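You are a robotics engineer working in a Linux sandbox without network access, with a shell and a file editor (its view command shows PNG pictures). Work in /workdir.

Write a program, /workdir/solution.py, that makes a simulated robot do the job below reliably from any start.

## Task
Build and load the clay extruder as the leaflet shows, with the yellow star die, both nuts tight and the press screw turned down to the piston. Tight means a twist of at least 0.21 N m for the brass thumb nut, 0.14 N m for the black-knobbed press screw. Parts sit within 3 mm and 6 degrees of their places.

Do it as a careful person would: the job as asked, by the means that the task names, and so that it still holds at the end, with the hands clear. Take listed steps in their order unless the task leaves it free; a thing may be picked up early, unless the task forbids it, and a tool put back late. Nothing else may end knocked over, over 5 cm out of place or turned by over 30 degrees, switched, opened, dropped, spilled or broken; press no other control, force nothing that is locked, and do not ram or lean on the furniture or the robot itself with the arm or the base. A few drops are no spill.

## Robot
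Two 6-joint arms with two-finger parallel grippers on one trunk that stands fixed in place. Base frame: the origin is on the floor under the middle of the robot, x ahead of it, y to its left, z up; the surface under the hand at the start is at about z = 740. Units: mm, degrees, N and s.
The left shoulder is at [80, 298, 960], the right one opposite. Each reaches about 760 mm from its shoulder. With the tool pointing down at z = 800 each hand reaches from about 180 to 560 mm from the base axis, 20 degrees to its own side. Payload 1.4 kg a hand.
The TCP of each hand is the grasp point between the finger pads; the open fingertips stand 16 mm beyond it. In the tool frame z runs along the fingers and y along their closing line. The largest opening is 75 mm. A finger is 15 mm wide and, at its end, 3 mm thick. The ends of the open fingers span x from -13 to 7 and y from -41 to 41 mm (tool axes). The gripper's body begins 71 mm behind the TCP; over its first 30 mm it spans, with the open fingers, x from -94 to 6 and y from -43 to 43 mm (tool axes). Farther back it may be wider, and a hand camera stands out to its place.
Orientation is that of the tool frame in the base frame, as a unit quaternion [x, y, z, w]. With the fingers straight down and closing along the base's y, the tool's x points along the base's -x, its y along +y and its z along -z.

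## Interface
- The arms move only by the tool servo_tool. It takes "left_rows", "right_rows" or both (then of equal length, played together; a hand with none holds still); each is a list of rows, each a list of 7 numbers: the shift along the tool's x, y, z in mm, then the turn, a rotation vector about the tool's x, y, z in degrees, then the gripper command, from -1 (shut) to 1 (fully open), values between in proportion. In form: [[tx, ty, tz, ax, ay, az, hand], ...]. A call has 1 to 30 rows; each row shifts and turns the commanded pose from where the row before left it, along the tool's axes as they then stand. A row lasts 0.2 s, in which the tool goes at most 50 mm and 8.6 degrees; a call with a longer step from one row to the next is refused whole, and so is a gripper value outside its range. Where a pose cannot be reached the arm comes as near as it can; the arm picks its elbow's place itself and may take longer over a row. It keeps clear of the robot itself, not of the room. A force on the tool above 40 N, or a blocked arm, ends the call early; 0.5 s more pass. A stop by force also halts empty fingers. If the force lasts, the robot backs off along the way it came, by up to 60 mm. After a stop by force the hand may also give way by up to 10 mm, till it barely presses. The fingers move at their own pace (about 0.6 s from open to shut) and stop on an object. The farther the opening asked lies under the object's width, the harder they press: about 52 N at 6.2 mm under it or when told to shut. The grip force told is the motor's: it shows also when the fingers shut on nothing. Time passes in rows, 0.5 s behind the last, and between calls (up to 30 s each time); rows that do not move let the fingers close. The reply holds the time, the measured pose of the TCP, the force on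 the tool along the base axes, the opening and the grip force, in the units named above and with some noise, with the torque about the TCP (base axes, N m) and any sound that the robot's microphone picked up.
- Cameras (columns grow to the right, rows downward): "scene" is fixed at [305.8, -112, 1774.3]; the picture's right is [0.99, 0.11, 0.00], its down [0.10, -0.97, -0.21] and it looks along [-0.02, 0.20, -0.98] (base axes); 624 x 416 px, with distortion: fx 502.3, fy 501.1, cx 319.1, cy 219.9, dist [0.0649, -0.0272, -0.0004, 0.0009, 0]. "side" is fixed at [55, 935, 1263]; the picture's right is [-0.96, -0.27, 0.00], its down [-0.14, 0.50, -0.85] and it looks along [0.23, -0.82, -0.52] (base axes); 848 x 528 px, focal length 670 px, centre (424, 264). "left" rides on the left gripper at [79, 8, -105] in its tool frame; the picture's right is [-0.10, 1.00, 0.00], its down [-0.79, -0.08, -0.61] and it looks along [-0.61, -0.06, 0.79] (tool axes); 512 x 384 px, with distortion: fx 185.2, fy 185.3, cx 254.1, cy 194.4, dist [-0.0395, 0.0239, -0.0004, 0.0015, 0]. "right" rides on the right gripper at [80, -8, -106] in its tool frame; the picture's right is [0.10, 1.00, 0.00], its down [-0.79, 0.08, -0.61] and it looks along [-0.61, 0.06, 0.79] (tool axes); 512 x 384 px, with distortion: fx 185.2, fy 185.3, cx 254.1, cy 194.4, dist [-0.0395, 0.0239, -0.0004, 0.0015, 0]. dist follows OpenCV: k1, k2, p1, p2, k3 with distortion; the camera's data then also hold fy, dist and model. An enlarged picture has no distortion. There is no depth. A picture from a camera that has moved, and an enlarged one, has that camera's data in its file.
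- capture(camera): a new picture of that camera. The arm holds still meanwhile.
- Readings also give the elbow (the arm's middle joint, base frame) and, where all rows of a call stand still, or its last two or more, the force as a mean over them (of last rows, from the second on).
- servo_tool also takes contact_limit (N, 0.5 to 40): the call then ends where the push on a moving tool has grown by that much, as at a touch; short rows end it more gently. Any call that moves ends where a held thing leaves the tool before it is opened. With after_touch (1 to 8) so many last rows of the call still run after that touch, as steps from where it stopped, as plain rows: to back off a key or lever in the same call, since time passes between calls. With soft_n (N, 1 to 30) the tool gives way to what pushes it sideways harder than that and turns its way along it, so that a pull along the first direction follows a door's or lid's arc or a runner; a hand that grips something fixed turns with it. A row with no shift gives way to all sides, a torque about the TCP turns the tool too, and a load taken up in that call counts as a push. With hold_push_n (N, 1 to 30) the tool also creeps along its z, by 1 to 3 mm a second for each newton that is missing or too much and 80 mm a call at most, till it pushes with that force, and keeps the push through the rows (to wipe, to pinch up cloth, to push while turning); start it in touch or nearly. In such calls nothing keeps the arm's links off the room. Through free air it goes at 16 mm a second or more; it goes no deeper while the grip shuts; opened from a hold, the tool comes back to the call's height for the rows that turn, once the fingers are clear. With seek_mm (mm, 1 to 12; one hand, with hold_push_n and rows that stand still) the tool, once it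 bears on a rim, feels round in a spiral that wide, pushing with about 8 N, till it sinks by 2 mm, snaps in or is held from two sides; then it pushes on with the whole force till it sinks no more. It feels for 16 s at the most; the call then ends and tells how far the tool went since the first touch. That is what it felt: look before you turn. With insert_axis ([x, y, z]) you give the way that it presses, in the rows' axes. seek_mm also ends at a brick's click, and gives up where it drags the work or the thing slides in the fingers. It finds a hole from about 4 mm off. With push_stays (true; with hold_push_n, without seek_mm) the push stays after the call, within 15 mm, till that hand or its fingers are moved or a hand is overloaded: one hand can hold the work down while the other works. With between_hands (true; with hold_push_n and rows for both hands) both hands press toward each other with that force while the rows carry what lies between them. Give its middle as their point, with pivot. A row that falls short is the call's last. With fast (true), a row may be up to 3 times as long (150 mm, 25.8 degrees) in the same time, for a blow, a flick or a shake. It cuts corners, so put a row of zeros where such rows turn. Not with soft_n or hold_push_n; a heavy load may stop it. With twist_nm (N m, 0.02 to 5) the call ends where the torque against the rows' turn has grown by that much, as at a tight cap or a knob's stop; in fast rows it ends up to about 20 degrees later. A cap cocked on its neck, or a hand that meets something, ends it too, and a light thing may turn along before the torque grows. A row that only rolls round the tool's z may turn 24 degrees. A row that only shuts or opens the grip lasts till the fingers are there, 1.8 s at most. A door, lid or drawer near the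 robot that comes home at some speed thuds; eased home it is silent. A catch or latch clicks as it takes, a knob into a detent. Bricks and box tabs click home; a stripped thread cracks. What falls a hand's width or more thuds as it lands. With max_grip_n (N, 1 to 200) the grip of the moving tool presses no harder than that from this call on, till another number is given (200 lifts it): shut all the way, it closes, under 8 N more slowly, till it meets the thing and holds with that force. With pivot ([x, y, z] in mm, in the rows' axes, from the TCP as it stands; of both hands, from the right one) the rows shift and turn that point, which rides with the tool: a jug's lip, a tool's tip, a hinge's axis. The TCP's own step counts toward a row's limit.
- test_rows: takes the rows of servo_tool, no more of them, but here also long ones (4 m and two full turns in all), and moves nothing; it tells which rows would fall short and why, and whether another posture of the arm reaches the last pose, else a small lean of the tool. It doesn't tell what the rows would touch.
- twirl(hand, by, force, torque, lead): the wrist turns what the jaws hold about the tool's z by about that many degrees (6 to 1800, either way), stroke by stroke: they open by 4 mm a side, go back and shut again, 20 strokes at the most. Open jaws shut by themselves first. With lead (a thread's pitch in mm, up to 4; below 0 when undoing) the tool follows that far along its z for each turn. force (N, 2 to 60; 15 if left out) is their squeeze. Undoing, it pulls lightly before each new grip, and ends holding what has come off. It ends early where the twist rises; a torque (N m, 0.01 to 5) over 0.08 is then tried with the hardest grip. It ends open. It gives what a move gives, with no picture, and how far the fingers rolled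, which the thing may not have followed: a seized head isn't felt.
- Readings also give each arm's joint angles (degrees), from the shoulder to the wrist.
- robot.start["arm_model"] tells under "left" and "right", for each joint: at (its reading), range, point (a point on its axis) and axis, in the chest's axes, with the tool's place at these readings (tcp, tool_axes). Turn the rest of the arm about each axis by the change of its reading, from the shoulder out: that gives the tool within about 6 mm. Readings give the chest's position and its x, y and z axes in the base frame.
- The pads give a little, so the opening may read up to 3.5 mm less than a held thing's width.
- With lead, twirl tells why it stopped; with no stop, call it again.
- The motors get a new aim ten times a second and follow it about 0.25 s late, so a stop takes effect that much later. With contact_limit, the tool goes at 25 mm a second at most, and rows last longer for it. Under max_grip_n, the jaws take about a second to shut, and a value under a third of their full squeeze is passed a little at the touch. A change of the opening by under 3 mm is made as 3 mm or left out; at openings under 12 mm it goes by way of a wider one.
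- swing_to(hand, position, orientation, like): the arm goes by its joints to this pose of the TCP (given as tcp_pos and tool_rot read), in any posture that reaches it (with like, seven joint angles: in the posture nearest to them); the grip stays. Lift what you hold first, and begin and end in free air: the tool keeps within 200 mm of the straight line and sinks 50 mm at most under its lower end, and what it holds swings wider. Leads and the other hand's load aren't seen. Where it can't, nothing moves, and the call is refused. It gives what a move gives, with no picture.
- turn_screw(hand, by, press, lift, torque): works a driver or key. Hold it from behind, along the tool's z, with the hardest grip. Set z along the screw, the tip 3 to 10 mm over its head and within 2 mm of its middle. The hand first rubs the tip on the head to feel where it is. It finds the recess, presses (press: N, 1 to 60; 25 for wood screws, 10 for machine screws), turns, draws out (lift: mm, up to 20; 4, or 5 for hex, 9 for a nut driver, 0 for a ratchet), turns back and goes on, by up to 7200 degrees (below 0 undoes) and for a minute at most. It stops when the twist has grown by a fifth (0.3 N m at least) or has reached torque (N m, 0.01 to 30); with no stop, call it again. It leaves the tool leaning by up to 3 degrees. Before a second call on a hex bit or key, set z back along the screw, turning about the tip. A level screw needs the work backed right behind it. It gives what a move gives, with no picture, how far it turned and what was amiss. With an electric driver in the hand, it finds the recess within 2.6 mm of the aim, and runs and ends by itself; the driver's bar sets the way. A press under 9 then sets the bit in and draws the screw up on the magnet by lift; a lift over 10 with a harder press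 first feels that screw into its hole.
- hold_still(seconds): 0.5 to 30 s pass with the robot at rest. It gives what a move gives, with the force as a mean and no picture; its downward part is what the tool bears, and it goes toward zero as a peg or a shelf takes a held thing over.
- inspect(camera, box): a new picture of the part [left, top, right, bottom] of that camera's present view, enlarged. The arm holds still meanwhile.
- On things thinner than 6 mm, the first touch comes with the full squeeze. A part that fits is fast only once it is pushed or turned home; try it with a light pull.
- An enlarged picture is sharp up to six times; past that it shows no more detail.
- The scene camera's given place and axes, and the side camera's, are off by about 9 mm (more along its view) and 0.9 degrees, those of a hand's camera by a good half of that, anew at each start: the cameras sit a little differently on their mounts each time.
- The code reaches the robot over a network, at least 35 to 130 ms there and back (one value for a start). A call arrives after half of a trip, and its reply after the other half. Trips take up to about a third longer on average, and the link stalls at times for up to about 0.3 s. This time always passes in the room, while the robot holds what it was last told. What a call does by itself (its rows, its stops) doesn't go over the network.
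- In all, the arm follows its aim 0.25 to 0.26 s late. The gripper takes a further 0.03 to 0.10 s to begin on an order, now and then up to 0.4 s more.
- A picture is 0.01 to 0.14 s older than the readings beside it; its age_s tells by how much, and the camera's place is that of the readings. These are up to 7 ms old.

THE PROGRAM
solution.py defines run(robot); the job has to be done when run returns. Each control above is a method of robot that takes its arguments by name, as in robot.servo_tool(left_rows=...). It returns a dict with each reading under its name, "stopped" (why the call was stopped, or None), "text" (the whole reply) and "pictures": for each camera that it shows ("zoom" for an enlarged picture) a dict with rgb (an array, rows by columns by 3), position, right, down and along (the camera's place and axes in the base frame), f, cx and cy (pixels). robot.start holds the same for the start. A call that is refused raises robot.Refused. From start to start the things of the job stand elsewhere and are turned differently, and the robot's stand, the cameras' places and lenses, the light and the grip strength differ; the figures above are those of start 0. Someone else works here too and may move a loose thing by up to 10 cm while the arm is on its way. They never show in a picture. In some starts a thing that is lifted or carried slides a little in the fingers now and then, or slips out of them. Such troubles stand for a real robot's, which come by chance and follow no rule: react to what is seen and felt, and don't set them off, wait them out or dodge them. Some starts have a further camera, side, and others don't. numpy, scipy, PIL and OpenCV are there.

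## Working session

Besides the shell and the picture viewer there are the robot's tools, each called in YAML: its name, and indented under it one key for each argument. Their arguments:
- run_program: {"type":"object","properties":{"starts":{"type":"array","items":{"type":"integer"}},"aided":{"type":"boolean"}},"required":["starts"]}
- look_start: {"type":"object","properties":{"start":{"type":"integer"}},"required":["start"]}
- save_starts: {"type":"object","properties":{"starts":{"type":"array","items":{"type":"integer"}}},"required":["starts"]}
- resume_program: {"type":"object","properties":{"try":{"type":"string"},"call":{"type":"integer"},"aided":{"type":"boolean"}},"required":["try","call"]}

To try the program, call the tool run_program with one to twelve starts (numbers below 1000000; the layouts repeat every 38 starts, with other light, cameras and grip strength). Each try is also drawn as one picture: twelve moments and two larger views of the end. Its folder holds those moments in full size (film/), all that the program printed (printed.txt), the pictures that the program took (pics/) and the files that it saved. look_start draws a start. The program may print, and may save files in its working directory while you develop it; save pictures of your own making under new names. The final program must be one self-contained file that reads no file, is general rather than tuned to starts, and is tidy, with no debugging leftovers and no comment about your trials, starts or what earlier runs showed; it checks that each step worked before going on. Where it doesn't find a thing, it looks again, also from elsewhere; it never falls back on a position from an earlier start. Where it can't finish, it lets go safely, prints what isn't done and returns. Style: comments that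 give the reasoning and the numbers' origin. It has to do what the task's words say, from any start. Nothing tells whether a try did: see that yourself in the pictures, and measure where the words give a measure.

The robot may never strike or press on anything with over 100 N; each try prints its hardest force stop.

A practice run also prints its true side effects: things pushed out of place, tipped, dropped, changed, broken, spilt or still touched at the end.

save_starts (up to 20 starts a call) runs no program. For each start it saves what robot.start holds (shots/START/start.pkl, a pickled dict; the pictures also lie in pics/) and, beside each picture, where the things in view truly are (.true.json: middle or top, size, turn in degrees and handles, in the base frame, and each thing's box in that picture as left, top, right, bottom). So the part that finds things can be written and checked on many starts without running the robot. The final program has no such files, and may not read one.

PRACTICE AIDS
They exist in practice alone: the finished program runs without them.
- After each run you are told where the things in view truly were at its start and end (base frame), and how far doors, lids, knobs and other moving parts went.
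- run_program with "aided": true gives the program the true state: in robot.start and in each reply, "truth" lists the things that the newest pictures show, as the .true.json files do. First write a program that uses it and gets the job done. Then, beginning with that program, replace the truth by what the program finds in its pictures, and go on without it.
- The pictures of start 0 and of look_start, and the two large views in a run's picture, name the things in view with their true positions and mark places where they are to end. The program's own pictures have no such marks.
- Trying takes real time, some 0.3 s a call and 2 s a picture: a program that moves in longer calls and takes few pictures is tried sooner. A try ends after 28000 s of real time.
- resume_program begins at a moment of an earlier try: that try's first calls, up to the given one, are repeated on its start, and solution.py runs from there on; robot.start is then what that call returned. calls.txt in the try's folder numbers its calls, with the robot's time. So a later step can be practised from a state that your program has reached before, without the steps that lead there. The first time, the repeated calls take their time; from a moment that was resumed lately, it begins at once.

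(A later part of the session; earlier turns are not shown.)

```bash
cd /workdir && cat src/80_job.py
```

```text
# -------------------------------------------------------------------- the job

class Job:
    def __init__(self, robot):
        self.robot = robot
        self.arms = [Arm(robot, name) for name in SHOULDERS]
        self.fixtures = [Thing(PLATFORM), Thing(Shape(Box(400, 900, 700, 905, x=600)))]
        self.loose, self.built, self.clutter, self.doubted = [], [], [], []
        self.leg, self.inserting = None, False     # how the part in the hand was taken

    def things(self, but=None):
        return [t for t in (*self.fixtures, *self.clutter, *self.loose, *self.built) if t is not but]

    def travel(self, arm, goal, margin=20):
        path = free_path(arm, goal, [GROUND, *self.things()], arm.held, margin)
        if len(path) == 1:
            arm.go(goal, pace=28 if arm.held else 42)
        else:
            arm.follow(path, pace=28 if arm.held else 42)

    def park(self, arm):
        """Swings the arm out to its side, clear of the other arm and of the scene camera's view."""
        goal = np.array([85 if arm.name == "left" else -85, -5, 12, -14, 0, 0])
        if abs(goal - arm.q).max() > 5:
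            self.travel(arm, goal)

    def only(self, arm):
        for other in self.arms:
            if other is not arm:
                self.park(other)

    def find_bench(self):
        for arm in sorted(self.arms, key=lambda arm: -abs(arm.tool[1, 3])):
            self.park(arm)
        self.scene_camera, self.base = find_bench(self.robot)
        self.fixtures = [Thing(Shape(BLOCK)), Thing(PLATFORM, self.base)]
        self.stand = Thing(STAND)
        self.built = [self.stand]
        for arm in self.arms:
            arm.model.given_shoulder = self.base @ SHOULDERS[arm.name]
            arm.model.update()

    def lookouts(self, arm, points):
        """Random postures from which the hand's camera sees all the points, each with the room round it."""
        toward = apply(inv(arm.model.shoulder), points.mean(0))
        middle = np.array([np.degrees(np.arctan2(toward[1], toward[0])), 30, 10, -17, 0, 0])
        for q in middle + np.random.default_rng(1).uniform(-1, 1, (2500, 6)) * (35, 40, 45, 33, 30, 80):
            q[3] -= q[1] + q[2]     # drawn as the hand's pitch
            seen = apply(inv(arm.model.frames(q, 0)[6] @ arm.model.mount), points)
            # The hand camera sees 54 degrees to the sides and 46 up; the fingers fill its lower part.
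            if (room(q) > 10 and (abs(seen[:, 0]) < seen[:, 2]).all() and norm(seen.mean(0)) < 520
                    and (abs(seen[:, 1] + .25 * seen[:, 2]) < .6 * seen[:, 2]).all()):
                yield q, gap(arm, q, [GROUND, *self.things()], enough=80)

    def calibrate(self, arm):
        """Looks at the stand from postures that tell most about the arm's errors."""
        self.only(arm)
        postures = [(q, room_left, arm.model.camera(q, 0)[1]) for q, room_left in self.lookouts(arm, STAND.corners)]
        for _ in range(min(14, len(postures))):
            known = len(arm.model.records)
            if known >= 8:
                return
            margin = 35 if known else 75    # before the first picture the hand may be 40 mm off

            def worth(posture):
                q, room_left, slopes = posture
                gain = np.linalg.slogdet(arm.model.REST + slopes @ arm.model.cov @ slopes.T)[1]
                return gain - abs(q - arm.q).max() / 50 - 100 * (room_left < margin)

            q = postures.pop(int(np.argmax([worth(p) for p in postures])))[0]
            self.travel(arm, q, margin=30 if known else 60)
            sight = arm.look(self.loose, None, Shape(Box(75, 110, 0, ROD_TOP + 20)).corners)
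            found = sight.find_camera(wide=known < 4)
            if found.score > .4 and found.count > 30:
                gained = np.linalg.inv(found.cov) - np.linalg.inv(sight.doubt)
                arm.model.learn(arm.q, arm.trail, found.pose, gained)
        raise Setback(f"the {arm.name} camera does not find the stand")

    def survey(self, wanted=None):
        """Finds all loose things anew. For a wanted part that the scene camera misses, the hands look round."""
        for arm in self.arms:
            self.park(arm)
        tiles = [Shape(Box(120, 110, TABLE, 40, x, y)).corners for y in range(-400, 401, 200) for x in (-120, 100)]
        views = [zoom(self.robot, "scene"),
                 *(zoom(self.robot, "scene", apply(inv(self.scene_camera), tile), 1) for tile in tiles)]
        survey = Survey(views, self.scene_camera, self.stand)
        self.clutter = survey.find_clutter()
        self.loose = [part for part in self.loose if part.perched]
        self.add_parts(survey)
        for x, y in product((-90, 130), (0, 200, -200, 400, -400)):
            if wanted is None or any(part.kind is wanted for part in self.loose):
                return
            self.look_round(self.arms[y < 0], x, y)

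    def look_round(self, arm, x, y):
        """Seeks the missing parts about a spot, with a hand's camera from as straight above as may be."""
        region = Shape(Box(100, 100, TABLE, 0, x, y)).corners
        postures = [q for q, room_left in self.lookouts(arm, region) if room_left > 40]
        if postures:
            self.only(arm)
            self.travel(arm, min(postures, key=lambda q: norm(arm.model.camera(q, 0)[0][:3, 3] - (x, y, 300))))
            quarters = [(region + corner * (1, 1, 0) + (0, 0, 20)) / 2 for corner in region[region[:, 2] == 0]]
            sight = arm.look([], None, *quarters)
            self.add_parts(Survey(sight.views, sight.camera, self.stand))

    def add_parts(self, survey):
        """Adds those parts that are neither built in nor known yet."""
        missing = [step.kind for step in STEPS]
        for part in (*self.built[1:], *self.loose):
            missing.remove(part.kind)
        for thing in self.things():
            survey.claim(thing, 20 if thing is self.stand else TABLE)
        self.loose += survey.find_parts(missing, [self.fixtures[0], *self.built, *self.loose])
        say('SURVEY', [(p.kind.name, p.place[:3, 3].round(), round(lean(p.place))) for p in self.loose], len(self.clutter))

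    def stack_before(self, step):
        """The parts of all earlier steps, at their seats."""
        number = next(n for n, other in enumerate(STEPS) if other is step)
        return [Thing(s.kind.shape, self.stand.place @ s.spot @ shift(z=s.seat)) for s in STEPS[:number]]

    def route(self, part, step, aside=False):
        """The first leg of the cheapest way to the seat and whether it is the only one, or None.

        A part that is only moved aside for now must stay within reach when its step comes.
        """
        kind, things = part.kind, self.things(part)
        starts = [Site(arm, kind, part.place, self.lift_for(part.place), things) for arm in self.arms]
        things = things + (self.stack_before(step) if aside else [])
        ends = []
        # At the end of the arms' reach no grip clears the rods all the way, and the holder must slide the rest.
        for arm, early in product(self.arms, (0, 14, 28) if kind is HOLDER else (0,)):
            height = step.release + early
            ends.append(Site(arm, kind, self.stand.place @ step.spot @ shift(z=height), max(ROD_TOP + 12 - height, 25),
                             things, free=True, turns=2 * bool(kind.pitch)))
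            ends[-1].costs += early / 3
        best, least = None, 40
        for start, end in () if aside else product(starts, ends):
            if leg := best_leg(start, end, least):
                best, least = (leg, True), leg.cost
        detour = None
        for place in self.free_spots(part, things) if least > 14 else ():
            stops = [Site(arm, kind, place, HOVER, things) for arm in self.arms]
            for start, stop in zip(starts, stops):
                if first := best_leg(start, stop, least - 9):
                    for again, end in product(stops, ends):
                        if second := best_leg(again, end, least - 8 - first.cost):
                            best, least = (first, False), first.cost + second.cost + 8
                    if lean(part.place) > 45:       # a tipped part may need a third leg
                        detour = min(detour or (np.inf,), (first.cost + lean(place) / 10, first, False),
                                     key=lambda way: way[0])
        return best or (detour and detour[1:])

    def lift_for(self, place):
        """How far a part must be lifted before it may be carried off."""
        over_stand = (abs(apply(inv(self.stand.place), place[:3, 3])[:2]) < STAND.high[:2]).all()
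        return max(HOVER, (ROD_TOP + 10 - place[2, 3]) * over_stand)

    def free_spots(self, part, things):
        """Places on the board, well clear of all else, where a part could be laid down."""
        kind = part.kind
        rests = [] if kind is SCREW else [Rz(yaw) for yaw in range(0, 1 if kind.round else 180, 45)]
        if kind.round and lean(part.place) > 45:
            rests += [Rz(yaw) @ kind.side for yaw in range(0, 180 if kind.two_ended else 360, 45)]
        for rest in rests:
            rest = settled(kind, shift(-120) @ rest, self.stand)
            for x, y in product((-160, -120, -80, -10, 60), range(-270, 271, 60)):
                place = shift(*(x, y) - apply(rest, kind.head)[:2]) @ rest
                skin = apply(place, kind.shape.skin[::3])
                if (BOARD.distance(skin * (1, 1, 0) - (0, 0, 6)).max() < -5 and norm(place[:3, 3] - part.place[:3, 3]) > 60
                        and clearance(np.c_[skin, 0 * skin[:, 0]], things) > 18):
                    yield place

    def slide(self, arm, T, stride=25):
        """Takes the tool straight up or down to T, in strides that each correct the one before."""
        start = arm.tool
        n = int(np.ceil(norm((T - start)[:3, 3]) / stride))
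        for k in range(1, n + 1):
            arm.go(arm.joints(shift(z=(start[2, 3] - T[2, 3]) * (1 - k / n)) @ T), pace=12)

    def lift(self, arm, rise):
        """Takes the hand straight up. A short first stride tells if it is caught, before it drags anything."""
        start = arm.tool
        for height in (12, rise) if rise > 14 else (12,):
            self.slide(arm, shift(z=height) @ start)
            if arm.tool[2, 3] < start[2, 3] + height - 8:
                arm.relax()
                raise Stuck(f"the {arm.name} hand is caught")

    def look_at(self, arm, thing, margin=12):
        return arm.look([GROUND, *self.things()], thing.surround(margin))

    def measure(self, arm, part):
        """Measures a loose part with the hand's camera."""
        kind, sight = part.kind, self.look_at(arm, part, 22)
        if part.perched:
            found = sight.find(kind.shape, part.place, spread(3, 3, 1.5, 3, 3, 3), part, wide=True)
        else:
            sight.hiders.remove(part)
            found = locate(sight, kind, apply(part.place, kind.head), kind.lies_like(part.place),
                           self.stand, on_top=False, tries=600)
        say('  measure', kind.name, found.score, found.count, apply(found.pose, kind.head) - apply(part.place, kind.head), lean(found.pose))
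        # A poor fit may only be due to the light, if the scene camera has found the part there again.
        again = any(norm(part.middle - spot) < 6 for spot in self.doubted)
        if found.score < (.25 if kind.round else .45) * (.6 if again else 1):
            self.doubted.append(part.middle)
            self.loose.remove(part)
            raise Setback(f"the {kind.name} is not where it was")
        part.place = found.pose

    def pick(self, part, leg):
        """Takes the part and lifts it, unless a close look shows that the grip must be planned anew."""
        arm, kind, grip = leg.arm, part.kind, part.kind.grips[leg.grip]
        width, lift = kind.widths[leg.grip], self.lift_for(part.place)
        self.only(arm)
        arm.opening = min(75, width + (24 if lift == HOVER else 7))
        self.travel(arm, arm.joints(shift(z=lift) @ leg.start))
        if lift > HOVER:
            self.slide(arm, shift(z=HOVER) @ leg.start)
        self.measure(arm, part)
        tools = kind.alike(part.place) @ grip
        tool = tools[norm((tools - leg.start)[:, :3, :3].reshape(-1, 9)).argmin()]
        change, q, things = untwist(inv(leg.start) @ tool), arm.rough_joints(tool), self.things(part)
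        if norm(change[:3]) > 15 or norm(change[3:]) > 12 or room(q) < 1 or gap(arm, q, things, width + 7) < 0:
            self.back_off(arm)
            return False
        opening = arm.opening = max((min(75, width + extra) for extra in (18, 14, 10, 7)),
                                    key=lambda w: min(gap(arm, q, things, w), (w - width) / 2))
        self.slide(arm, shift(z=HOVER - 15) @ tool)
        arm.settle(shift(z=HOVER - 15) @ tool, (2.5, 2, 5))
        self.slide(arm, shift(z=1) @ tool, 15)
        arm.settle(tool, (2.5, 2, 1.3))
        off = untwist(inv(arm.tool) @ tool)
        arm.grip(0, max_grip_n=kind.squeeze)
        say('  gripped', width, arm.width, off)
        if not arm.grips(width):
            arm.grip(opening)
            raise Setback(f"the fingers missed the {kind.name}")
        self.loose.remove(part)
        # The flat pads have centred the part between them and turned it square.
        arm.held, part.place = part, twist(off * (1, 0, 1, 0, 1, 0)) @ inv(grip)
        self.leg, self.gripped = leg._replace(start=tool), part.place
        self.lift(arm, lift)
        return True

    def check_hand(self, arm):
        """Measures how the part sits in the fingers, since it may have slid or dropped."""
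        part, tool = arm.held, arm.tool
        if not arm.grips(part.kind.widths[self.leg.grip]):
            raise Setback(f"the {part.kind.name} slipped out of the fingers")
        seen = Thing(part.shape, tool @ part.place)
        sight = arm.look([*self.things(), seen], seen.surround(10))
        sight.doubt = spread(.1, .03)
        pads = inv(self.gripped) @ shift(*PADS)
        snug = carried(spread(.4, 1, .4, .7, 1.5, .8), pads) + spread(.01, .01, .01, .01, .01, part.kind.spin)
        # A round part may roll a little between the pads as they close, but it keeps its height.
        along = np.cross(pads[:3, 1], (0, 0, 1))
        snug[:3, :3] += np.outer(along, along) * (1.5 if part.kind.round else .5) ** 2
        slid = snug + carried(spread(4, .1, 4, .1, 6, .1), pads)
        still, moved = (sight.find(part.shape, tool @ self.gripped, cov, seen, wide=True) for cov in (snug, slid))
        found = moved if moved.score > still.score + .04 else still
        say('  hand', arm.width, still.score, moved.score, untwist(inv(tool) @ found.pose @ inv(self.gripped)), 'foot', (inv(tool) @ found.pose - part.place)[:3, 3])
        part.place = inv(tool) @ found.pose
        if found is moved:
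            self.gripped = part.place

    def let_go(self, arm):
        """Opens only as far as there is room: between the rods, fingers would wedge and lift the stand."""
< truncated lines 269-358 >
....5, .5, .1, .02, .02, .3), self.stand).pose)
        return sight

    def find_seat(self, arm, step):
        """Where the held part has to go."""
        near = Thing(Shape(Box(35, 75, step.entry - 20, step.entry)), self.stand.place)
        sight = self.find_stand(arm, near.surround(0))
        seat = self.stand.place @ step.spot
        for part in self.built[1:]:
            if part.kind is step.into:
                found = sight.find(part.shape, part.place, spread(.7, .7, .15, .1, .1, .4), part)
                seat[:3, 3] += seat[:3, :2] @ (inv(seat) @ found.pose)[:2, 3]
        say('  seat', untwist(self.stand.place), 'off', (inv(self.stand.place @ step.spot) @ seat)[:2, 3])
        return seat

    def aim(self, arm, planned, place):
        """The tool pose near the planned one that brings the held part to the place."""
        part = arm.held
        would = inv(place) @ planned @ part.place
        alike = 360 / len(part.kind.turns)
        yaw = heading(would) if part.kind.round else round(heading(would) / alike) * alike
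        return place @ Rz(yaw) @ inv(part.place)

    def feel_in(self, arm, mouth, depth, reach=2.5):
        """Slides the held part to and fro over the mouth, pressing lightly; tells whether it sank in.

        The sweeps run along the arm's reach, each a little further to one side. The hand's height
        is known to 2 mm only, so over a shallow seat it first touches the rim to learn it.
        """
        part, axes = arm.held, arm.axes_at(mouth)

        def foot():
            return (inv(axes) @ arm.tool @ part.place)[:3, 3]

        def press(spot, force, rows):
            tool = self.aim(arm, self.leg.end, pose(mouth[:3, :3], apply(axes, spot)))
            arm.bear(tool, axes[:3, :3] @ force, part.place[:3, 3], rows)
            say('  press', np.array(spot), np.array(force), 'foot', foot(), 'turn', untwist(tool @ inv(arm.tool))[3:], np.array(arm.reply['ft_force']))
            if norm(foot()[:2]) > 8.5:
                raise Setback(f"the {part.kind.name} slid off its seat")
            return foot()[2]

        if depth < SHALLOW:
            sunk = max(press((-RIM, 0, -5), (0, 0, 0), 5), -1.5) - .55 * depth
        else:
            sunk = -3
            if foot()[2] < sunk or press((0, 0, -6.5), (0, 0, 0), 5) < sunk:
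                return True
        drag, way = .6, -np.sign(foot()[0])
        for sweep, side in enumerate(np.array((0, 1, 1, -1, -1, 2, 2, -2, -2, 0)) * reach / 3):
            end = reach * min(1 + sweep / 4, 1.6)
            for push in range(3):
                if press((way * end, side, -1), (way * drag, 0, -2.5), 5 if push == 0 else 3) < sunk:
                    return True
                if way * foot()[0] > .6 * end:
                    break
                drag = min(drag + .5, 3)
            drag, way = .7 * drag + .2, -way
        return False

    def lower(self, arm, seat, goal, force):
        """Lets the held part down to a height over its seat, and there draws it toward the middle."""
        part, pull = arm.held, np.zeros(2)

        def foot():
            return (inv(seat) @ arm.tool @ part.place)[:3, 3]

        for _ in range(14):
            before = foot()[2]
            to = max(goal, before - 16)
            push = seat[:3, :3] @ (*pull, -force * (to == goal))
            arm.bear(self.aim(arm, self.leg.end, seat @ shift(z=to)), push, part.place[:3, 3],
                     int(abs(before - to) / 4) + 2)
            say('  lower', to, pull, foot(), np.array(arm.reply['ft_force']))
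            if foot()[2] > to + (6 if to > goal else 2.6):
                if not self.feel_in(arm, seat @ shift(z=foot()[2]), 6, 1.5):
                    break
            elif to == goal:
                if norm(foot()[:2]) < 1 or norm(pull) > 1:
                    return
                pull -= .7 * foot()[:2] / norm(foot()[:2])
        raise Setback(f"the {part.kind.name} jams")

    def catch_thread(self, arm, seat):
        """Turns the held part a little, since it would tip off if let go before. A light pull tests it."""
        part = arm.held
        axis = pose(seat[:3, :3], (arm.tool @ part.place)[:3, 3])
        tools = [axis @ Rz(-yaw) @ inv(axis) @ self.aim(arm, self.leg.end, axis) for yaw in range(5, 26, 5)]
        arm.follow([arm.joints(tool) for tool in tools], pace=10, push=2)
        low = arm.tool[2, 3]
        arm.bear(shift(z=8.5) @ tools[-1], (0, 0, 0), PADS, 4)
        say('  pull', (inv(seat) @ axis)[:3, 3], arm.tool[2, 3] - low)
        if arm.tool[2, 3] > low + 3:
            raise Setback(f"the {part.kind.name} does not catch its thread")
        arm.bear(tools[-1], (0, 0, 0), PADS, 3)

    def insert(self, step):
        arm = self.leg.arm
        part, top = arm.held, max(ROD_TOP + 12, step.release + 25)
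        seat, depth = self.stand.place @ step.spot, step.entry - step.release
        release = (inv(seat) @ self.leg.end @ inv(part.kind.grips[self.leg.grip]))[2, 3]

        def at(z):
            return self.aim(arm, self.leg.end, seat @ shift(z=z))

        extra = next((dz for dz in (14, 7) if strain(arm.rough_joints(at(top + dz))) < 8), 0)
        self.travel(arm, arm.joints(at(top + extra)))
        self.check_hand(arm)
        seat = self.find_seat(arm, step)
        if top > step.entry + 20:
            arm.settle(at(top), (2.5, 1.5, 5), part.place)
            self.slide(arm, at(step.entry + 12))
            self.check_hand(arm)
            seat = self.find_seat(arm, step)
        aside = arm.axes_at(seat)[:3, 0] * -RIM * (depth < SHALLOW)
        arm.settle(shift(*aside) @ at(step.entry + 6), (2.5, .7, 4), part.place)
        entered = self.feel_in(arm, seat @ shift(z=step.entry), depth)
        if entered and step.entry > ROD_NECK > step.release:
            entered = self.feel_in(arm, seat @ shift(z=ROD_NECK), 6, 1.5)
        if part.kind.pitch:
            self.catch_thread(arm, seat)
        elif entered or depth < SHALLOW:    # in a shallow seat it can't fall, and a look will tell
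            self.lower(arm, self.stand.place @ step.spot, release, 1.5 * (release < step.seat + 3))
        else:
            raise Setback(f"the {part.kind.name} does not go in")
        tool = arm.tool
        self.leave(arm)
        self.slide(arm, shift(z=25) @ tool)
        self.confirm(arm, part, step)
        self.slide(arm, shift(z=max(25, top - release - 10)) @ tool, 35)

    def confirm(self, arm, part, step):
        """Counts the part as built in, if a picture shows it at its seat."""
        seat = step.spot @ shift(z=step.release if part.kind.pitch else step.seat)
        left = inv(self.stand.place @ seat) @ part.place
        part.place = self.stand.place @ seat @ shift(*left[:2, 3]) @ Rz(heading(left))
        sight = self.find_stand(arm, part.surround(12))
        found = sight.find(part.shape, part.place, spread(1.5, 1.5, 1.5, 2, 2, 1 + part.kind.spin), part, wide=True)
        if found.count > 20 and found.score < .4:
            askew = sight.find(part.shape, part.place, spread(4, 4, 3, 15, 15, 1 + part.kind.spin), part, wide=True)
            found = askew if askew.score > found.score + .1 else found
        off = inv(self.stand.place @ seat) @ found.pose
        say('placed', part.kind.name, arm.width, found.score, found.count, untwist(off))
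        part.place = found.pose
        if found.count > 20:        # the barrel may hide the slug
            if found.score < .25:
                self.loose.remove(part)
                raise Setback(f"the {part.kind.name} did not stay at its seat")
            slack = 2.5 if part.kind.pitch or part.kind is SLUG else 1
            if norm(off[:2, 3]) > 2.8 * slack or abs(off[2, 3]) > 2 * slack or lean(off) > 2.5 * slack:
                raise Setback(f"the {part.kind.name} does not sit right")
        self.loose.remove(part)
        self.built.append(part)
        part.place = self.stand.place @ seat @ Rz(heading(off) if part.kind.round else 0)

    def plan_strokes(self, part):
        """The arm and the grip that best turn the part, and the headings of one stroke."""
        kind, plans = part.kind, []
        for arm in self.arms:
            site = Site(arm, kind, shift(*part.place[:3, 3]) @ shift(z=-6), 25, self.things(part), free=True, play=12)
            if stroke := best_stroke(site, np.flatnonzero(kind.widths == kind.width), STROKE // 15):
                plans.append((stroke[0] + 2 * (arm is not self.leg.arm), arm, *stroke[1:]))
        if not plans:
            raise Setback(f"no hand can turn the {kind.name}")
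        cost, arm, grip, first = min(plans, key=lambda plan: plan[0])
        say('STROKES', arm.name, cost, untwist(kind.grips[grip] @ DOWN), first)
        return arm, kind.grips[grip], np.linspace(first, first - STROKE, 17)

    def thread(self, step):
        """Turns the part down stroke by stroke till it meets its seat, and tightens it."""
        part, kind = self.built[-1], step.kind
        arm, grip, headings = self.plan_strokes(part)

        def tool(yaw):
            return shift(*part.place[:3, 3]) @ Rz(yaw) @ grip

        def height():
            """Finds the part anew, since each stroke may push the loose stand a little."""
            found = self.look_at(arm, part).find(part.shape, part.place, spread(1.5, 1.5, 1.5, .3, .3, kind.spin),
                                                 part, wide=True)
            say('STROKE seen', found.score, untwist(inv(self.stand.place @ step.spot) @ found.pose))
            if found.score < .3:
                raise Setback(f"the {kind.name} is not on its thread")
            part.place = shift(*found.pose[:3, 3]) @ Rz(heading(found.pose))
            return part.place[2, 3] - self.stand.place[2, 3] - step.seat

        self.only(arm)
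        arm.opening = kind.width + 14
        self.travel(arm, arm.joints(shift(z=35) @ tool(headings[0])))
        height()
        arm.settle(shift(z=22) @ tool(headings[0]), (3, 2, 5), tries=2)
        self.slide(arm, tool(headings[0]))
        arm.settle(tool(headings[0]), (2, 2, 2.5), tries=2)
        stalled = False
        for _ in range(int(2 * 360 / STROKE * (step.release - step.seat) / kind.pitch)):
            above = height()
            if stalled and above < 1.8:
                break
            arm.grip(0, max_grip_n=kind.turning_grip)
            path = [arm.joints(tool(yaw)) for yaw in headings]
            try:
                arm.follow(path[1:], pace=14, push=1.5 * (above > step.release - step.seat - 3), twist_nm=.15)
                stalled = False
            except Setback as e:
                say('   stop', e)
                stalled = True
            say('    end', (arm.tool @ inv(grip) - part.place)[:3, 3], heading(arm.tool @ inv(grip)) - headings[0], arm.width, np.array(arm.reply['ft_force']), np.array(arm.reply['ft_torque']))
            arm.grip(kind.width + 14)
            done = int(np.argmin([norm(q - arm.q) for q in path]))
            arm.follow(path[:max(done, 1)][::-1], pace=14)
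        else:
            raise Setback(f"the {kind.name} does not come down")
        checkpoint(self, 'threaded')
        self.tighten(arm, part, [tool(yaw) for yaw in np.arange(headings[2], headings[-1], -1)])
        self.slide(arm, shift(z=40) @ arm.tool, 40)

    def tighten(self, arm, part, tools):
        """Turns on in small steps, with the hardest grip, until the twist is enough."""
        arm.go(arm.joints(tools[0]), pace=10)
        arm.settle(tools[0], (2, 2, 2.5), tries=2)
        arm.grip(0, max_grip_n=200)
        for before, tool in zip(tools, tools[1:]):
            q = arm.joints(tool)
            step = 10 * (q - arm.joints(before))
            arm.send([arm.lead(q, step)])
            torque = arm.twist_on(apply(part.place, part.kind.head), step)[5]
            say('   tight', torque, heading(arm.tool @ inv(tools[0])), arm.width, np.array(arm.reply['ft_force']), np.array(arm.reply['ft_torque']))
            if torque > part.kind.tight:
                break
        self.let_go(arm)
        if torque < part.kind.tight:
            raise Setback(f"the {part.kind.name} does not get tight")

    def back_off(self, arm):
        """Takes the hand straight up, till it and its load are above what stands near."""
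        points = [apply(arm.tool, (0, 0, FINGER_Z[-1]))]
        if arm.held:
            points += list(apply(arm.tool @ arm.held.place, arm.held.shape.corners))
        tops = [apply(t.place, t.shape.corners)[:, 2].max() for t in (*self.loose, *self.built)
                if norm(t.middle[:2] - points[0][:2]) < t.shape.reach + 50]
        rise = max(tops, default=30) + 12 - np.min(points, 0)[2]
        if rise > 3:
            self.lift(arm, rise)

    def recover(self, keep):
        """Frees both hands after a setback. A part that is still held is kept, or else put back."""
        for arm in self.arms:
            if arm.held and not arm.grips(arm.held.kind.widths[self.leg.grip]):
                arm.held = None
            if not arm.held and arm.opening == 0:
                self.let_go(arm)
            try:
                self.back_off(arm)
            except Stuck:
                if not arm.held:
                    raise
                self.leave(arm)
                self.back_off(arm)
            if arm.held and not keep:
                self.set_down(arm, self.leg.start)

    def carry_out(self, number, step):
        """Does one of the leaflet's steps, and starts it over after each setback."""
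        for attempt in range(7):
            try:
                if attempt:
                    self.recover(keep=attempt % 2 and self.inserting)
                elif number == 1:
                    self.clear_ahead(step)
                holding = any(arm.held for arm in self.arms)
                if attempt and not holding:
                    self.survey(step.kind if len(self.built) <= number else None)
                if len(self.built) <= number:
                    if not holding:
                        self.inserting = False
                        self.fetch(step)
                    self.inserting = True
                    self.insert(step)
                if step.kind.pitch:
                    self.thread(step)
                return True
            except Setback as trouble:
                print(f"Setback with the {step.kind.name}: {trouble}.")
                say('SETBACK', trouble)
        return False

    def prepare(self):
        self.find_bench()
        self.survey()
        for arm in self.arms[::-1]:
            self.calibrate(arm)
        checkpoint(self, 'prepared')

    def finish(self):
        """Puts down what is still held and takes both hands clear."""
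        for _ in range(3):
            try:
                self.recover(keep=False)
                for arm in self.arms:
                    self.park(arm)
                return
            except Setback as trouble:
                print(f"Setback while clearing the hands: {trouble}.")
```

```bash
cd /workdir && sed -n 266,362p src/80_job.py; cat src/90_run.py; cat dev/t_common.py dev/t_run.py; ls dev; cat dev/resume.txt
```

```text
    def let_go(self, arm):
        """Opens only as far as there is room: between the rods, fingers would wedge and lift the stand."""
        arm.relax()
        widths = [min(75, arm.width + 1.5 + extra) for extra in (12, 9, 6, 4.5, 3)]
        arm.grip(next((w for w in widths if gap(arm, arm.q, self.things(), w) > 2), widths[-1]))
        arm.held = None

    def leave(self, arm):
        """Lets the held part go where it is, on the stand."""
        part, place = arm.held, arm.tool @ arm.held.place
        self.let_go(arm)
        part.place, part.perched = place, True
        self.loose.append(part)

    def set_down(self, arm, tool):
        """Lays the held part down where it would lie if it sat in the planned grip at this tool pose."""
        part = arm.held
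        place = tool @ inv(part.kind.grips[self.leg.grip])
        lift = self.lift_for(place)
        self.travel(arm, arm.joints(shift(z=lift) @ tool))
        self.check_hand(arm)
        tool = self.aim(arm, tool, place)
        self.slide(arm, shift(z=4) @ tool)
        arm.bear(tool, (0, 0, -1), part.middle, 4)
        self.let_go(arm)
        part.place, part.perched = place, part.perched and lift > HOVER
        self.loose.append(part)
        self.slide(arm, shift(z=lift) @ tool)

    def take(self, part, step, aside=False):
        """Makes one leg with the part or, if others bar the way, moves the nearest of those aside.
        Tells whether the part is now held in a grip that serves at its seat."""
        for other in sorted(self.loose, key=lambda other: norm(other.middle - part.middle))[:4]:
            way = self.route(part, step, aside) if other is part else self.route(other, LAST_STEP[other.kind], True)
            if way:
                leg, direct = way
                say('ROUTE', other.kind.name, leg.arm.name, leg.cost, other.kind.widths[leg.grip], untwist(other.kind.grips[leg.grip] @ DOWN), leg.end[:3, 3], direct)
                if not self.pick(other, leg):
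                    return False
                if not direct:
                    self.set_down(leg.arm, leg.end)
                return direct
        raise Setback(f"no grip takes the {part.kind.name} to its place")

    def hemmed_in(self, part):
        """Whether the stack will have grown in the way of every easy grip when the part is due."""
        things = [*self.fixtures, *self.clutter, self.stand, *self.stack_before(LAST_STEP[part.kind])]
        sites = [Site(arm, part.kind, part.place, HOVER, things) for arm in self.arms]
        return norm((part.middle - self.stand.middle)[:2]) < 220 and not any(best_leg(s, s, 14) for s in sites)

    def clear_ahead(self, step):
        for part in [part for part in self.loose if part.kind is not step.kind]:
            for _ in range(3):
                if self.hemmed_in(part):
                    self.take(part, LAST_STEP[part.kind], aside=True)

    def fetch(self, step):
        """Gets a part into a grip that serves at its seat, laying it down on the way if need be."""
        for _ in range(7):
            parts = [part for part in self.loose if part.kind is step.kind]
            if not parts:
                raise Setback(f"the {step.kind.name} is not to be seen")
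            if self.take(min(parts, key=lambda part: norm(part.place[:3, 3] - step.spot[:3, 3])), step):
                return
        raise Setback(f"the {step.kind.name} does not come into a good grip")

    def move_stand(self, place):
        for part in self.built[1:]:
            part.place = place @ inv(self.stand.place) @ part.place
        self.stand.place = place

    def find_stand(self, arm, region):
        """Measures the stand from where the hand is now, and returns the pictures with one of the region.

        From some sides little of the stand shows, so the parts that fit its rods closely are
        first fitted along with it.
        """
        held = [Thing(arm.held.shape, arm.tool @ arm.held.place)] if arm.held else []
        sight = arm.look([*self.things(), *held], None, region)
        rigid = [self.stand, *(part for part in self.built[1:] if part.kind in (HOLDER, SPACER, YOKE))]
        rough = Sight(sight.views, sight.camera, sight.doubt, [h for h in sight.hiders if h not in rigid])
        found = rough.find(Group(*rigid), self.stand.place, spread(1, 1, .2, .05, .05, .5))
        if found.score < .55:
            pushed = rough.find(Group(*rigid), self.stand.place, spread(6, 6, .2, .05, .05, 4), wide=True)
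            found = pushed if pushed.score > found.score + .08 else found
        say('  stand', found.score, found.count, untwist(found.pose))
        if found.score < .4:
            raise Setback("the stand is not where it was")
        sight.doubt = carried(found.cov, inv(sight.camera) @ found.pose)
        self.move_stand(found.pose)
        if len(rigid) > 1:
            self.move_stand(sight.find(STAND, found.pose, spread(.5, .5, .1, .02, .02, .3), self.stand).pose)
        return sight

    def find_seat(self, arm, step):
        """Where the held part has to go."""


def run(robot):
    job, done = Job(robot), 0
    try:
        job.prepare()
        while done < len(STEPS) and job.carry_out(done + 1, STEPS[done]):
            done += 1
    except Setback as trouble:
        print(f"Could not begin: {trouble}.")
    job.finish()
    if done < len(STEPS):
        print("Not done:", ", ".join(step.kind.name for step in STEPS[done:]))
# ======================================================= dev helpers
import pickle, time, os, sys, json, traceback
cv2.setNumThreads(1)
np.set_printoptions(precision=2, suppress=True, linewidth=200)
class Counted:
    def __init__(s, robot, n=0): s.r = robot; s.start = robot.start; s.n = n; s.t = 0; s.last = robot.start; s.Refused = robot.Refused; s.truth = robot.start.get('truth')
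    def __getattr__(s, k):
        f = getattr(s.r, k)
        def g(**a):
            out = f(**a); s.n += 1; s.t = out.get('time_s', s.t); s.last = out; s.truth = out.get('truth', s.truth)
            if 'sound' in out['text'].lower() or 'hear' in out['text'].lower(): say('SOUND', [l for l in out['text'].split('\n') if 'sound' in l.lower() or 'hear' in l.lower()])
            return out
        return g
ROB = [None]; T0 = time.time()
LOG = open('log.txt', 'w') if os.path.basename(os.getcwd())[:1].isdigit() else sys.stdout
def say(*a):
    r = ROB[0]
    print(f'[{r.n} {r.t:.0f}s {time.time() - T0:.0f}r]' if r else '', *[round(float(x), 2) if isinstance(x, float) else x for x in a], file=LOG, flush=True)
NFIT = [0]
_find = Sight.find
def overlay(sight, shape, T, but, text, guess=None):
    ims = []
    for v in sight.views:
        im = v.rgb[..., ::-1].copy()
        for X, col in ((guess, (255, 0, 255)), (T, (0, 255, 0))):
            if X is None: continue
            C = inv(sight.camera) @ X
            for u in v.project(apply(C, sight.visible(shape, C, but)[::1 if X is T else 3, :3])):
                if abs(u).max() < 5000: cv2.circle(im, tuple(np.round(u * 8).astype(int)), 7, col, -1, cv2.LINE_AA, 3)
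        ims.append(im)
    im = np.hstack(ims[-2:]); cv2.putText(im, text, (4, 18), 0, .6, (0, 255, 255), 2)
    return im
SAVEFITS = [True]
def find_dbg(self, shape, guess, cov, but=None, wide=False):
    f = _find(self, shape, guess, cov, but, wide)
    if ROB[0] and SAVEFITS[0]:
        os.makedirs('fits', exist_ok=True); NFIT[0] += 1
        name = 'bench' if shape is BENCH else 'stand' if shape is STAND else next((k.name.split()[-1] for k in globals().values() if isinstance(k, Kind) and k.shape is shape), 'other')
        cv2.imwrite(f'fits/{ROB[0].n:04d}_{NFIT[0]}_{name}.jpg', overlay(self, shape, f.pose, but, f'{ROB[0].n} {name} {f.score:.2f} n{f.count}', guess))
        if name not in ('bench',): pickle.dump(dict(n=ROB[0].n, nv=len(self.views), camera=self.camera, doubt=self.doubt, guess=guess, cov=cov, hid=[(h.shape.solids and [(type(s).__name__, vars(s)) for s in h.shape.solids], h.place) for h in self.hiders if h is not but], fit=tuple(f), name=name, views=[(cv2.imencode('.png', v.rgb)[1], v.f, v.centre) for v in self.views[-1:]]), open(f'fits/{ROB[0].n:04d}_{NFIT[0]}_{name}.pkl', 'wb'))
    return f
Sight.find = find_dbg
_learn = Calibration.learn
def learn_dbg(self, q, trail, camera, information):
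    if ROB[0]: say('  cam miss', untwist(inv(self.camera(q, trail)[0] @ inv(self.mount)) @ camera @ inv(self.mount)))
    _learn(self, q, trail, camera, information)
Calibration.learn = learn_dbg
class Pk(pickle.Pickler):
    def persistent_id(s, o):
        if isinstance(o, Counted): return 'robot'
        if isinstance(o, (Kind, Shape, Thing)):
            for k, v in globals().items():
                if v is o: return k
                if isinstance(v, (Kind, Thing)) and v.shape is o: return k + '.shape'
        if isinstance(o, type) and globals().get(o.__name__) is o: return o.__name__
class Upk(pickle.Unpickler):
    def persistent_load(s, k): return ROB[0] if k == 'robot' else eval(k)
def checkpoint(job, tag):
    with open(f'ck_{ROB[0].n}.pkl', 'wb') as f: Pk(f).dump((job, ROB[0].n, ROB[0].start))
    say('CHECKPOINT', tag)
def restore(robot):
    """resume: dev/resume.txt names the checkpoint file"""
    ROB[0] = Counted(robot)
    if robot.start.get('time_s', 1) == 0: return None
    job, n, start = Upk(open(open('/workdir/dev/resume.txt').read().strip(), 'rb')).load()
    ROB[0].n = n; ROB[0].start = start
    return job
NAMES = {'tile': TILE, 'holder': HOLDER, 'star': DIE, 'barrel': BARREL, 'slug': SLUG, 'piston': PISTON, 'spacer': SPACER, 'yoke': YOKE, 'nut': NUT, 'screw': SCREW}
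_Survey = Survey.__init__
def sv_init(self, views, camera, stand):
    if ROB[0]: pickle.dump(dict(views=[(cv2.imencode('.png', v.rgb)[1], v.f, v.centre) for v in views], camera=camera, stand=stand.place), open(f'sv_{ROB[0].n}.pkl', 'wb'))
    _Survey(self, views, camera, stand)
Survey.__init__ = sv_init
_locate = locate
def locate(sight, kind, spot, lies, stand, on_top=True, **k):
    if on_top:
        keep, SAVEFITS[0] = SAVEFITS[0], False
        try: return _locate(sight, kind, spot, lies, stand, on_top, **k)
        finally: SAVEFITS[0] = keep
    return _locate(sight, kind, spot, lies, stand, on_top, **k)
_carry = Job.carry_out
LAST = 12
def carry(self, number, step):
    if number <= getattr(self, 'done', 0): return True
    if number > LAST: return False
    ok = _carry(self, number, step)
    if ok: self.done = number; checkpoint(self, step.kind.name)
    return ok
Job.carry_out = carry
_run = run
def run(robot):
    job = restore(robot); robot = ROB[0]
    if job is not None:
        Job.__new__ = lambda cls, *a: job; Job.__init__ = lambda s, r: None; Job.prepare = lambda s: None
    try: _run(robot)
    except Exception: say(traceback.format_exc()); print('CRASH')
    say('END')
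__pycache__
base0.py
cal1.py
cal2.py
cal3.py
cal4.py
cal5.py
cal6.py
dims.py
ed.py
ext.py
grip1.py
kin.py
mont.py
off.py
old_80_job.py.txt
parts0.py
parts1.py
parts2.py
plot.py
refine.py
resume.txt
sv.py
t_aided.py
t_common.py
t_exp1.py
t_exp2.py
t_exp3.py
t_exp4.py
t_exp5.py
t_exp6.py
t_exp7.py
t_run.py
tcl.py
tmap.py
tplan.py
tsv.py
tsv.sh
vis.py
/workdir/runs/019_start2/ck_398.pkl
```

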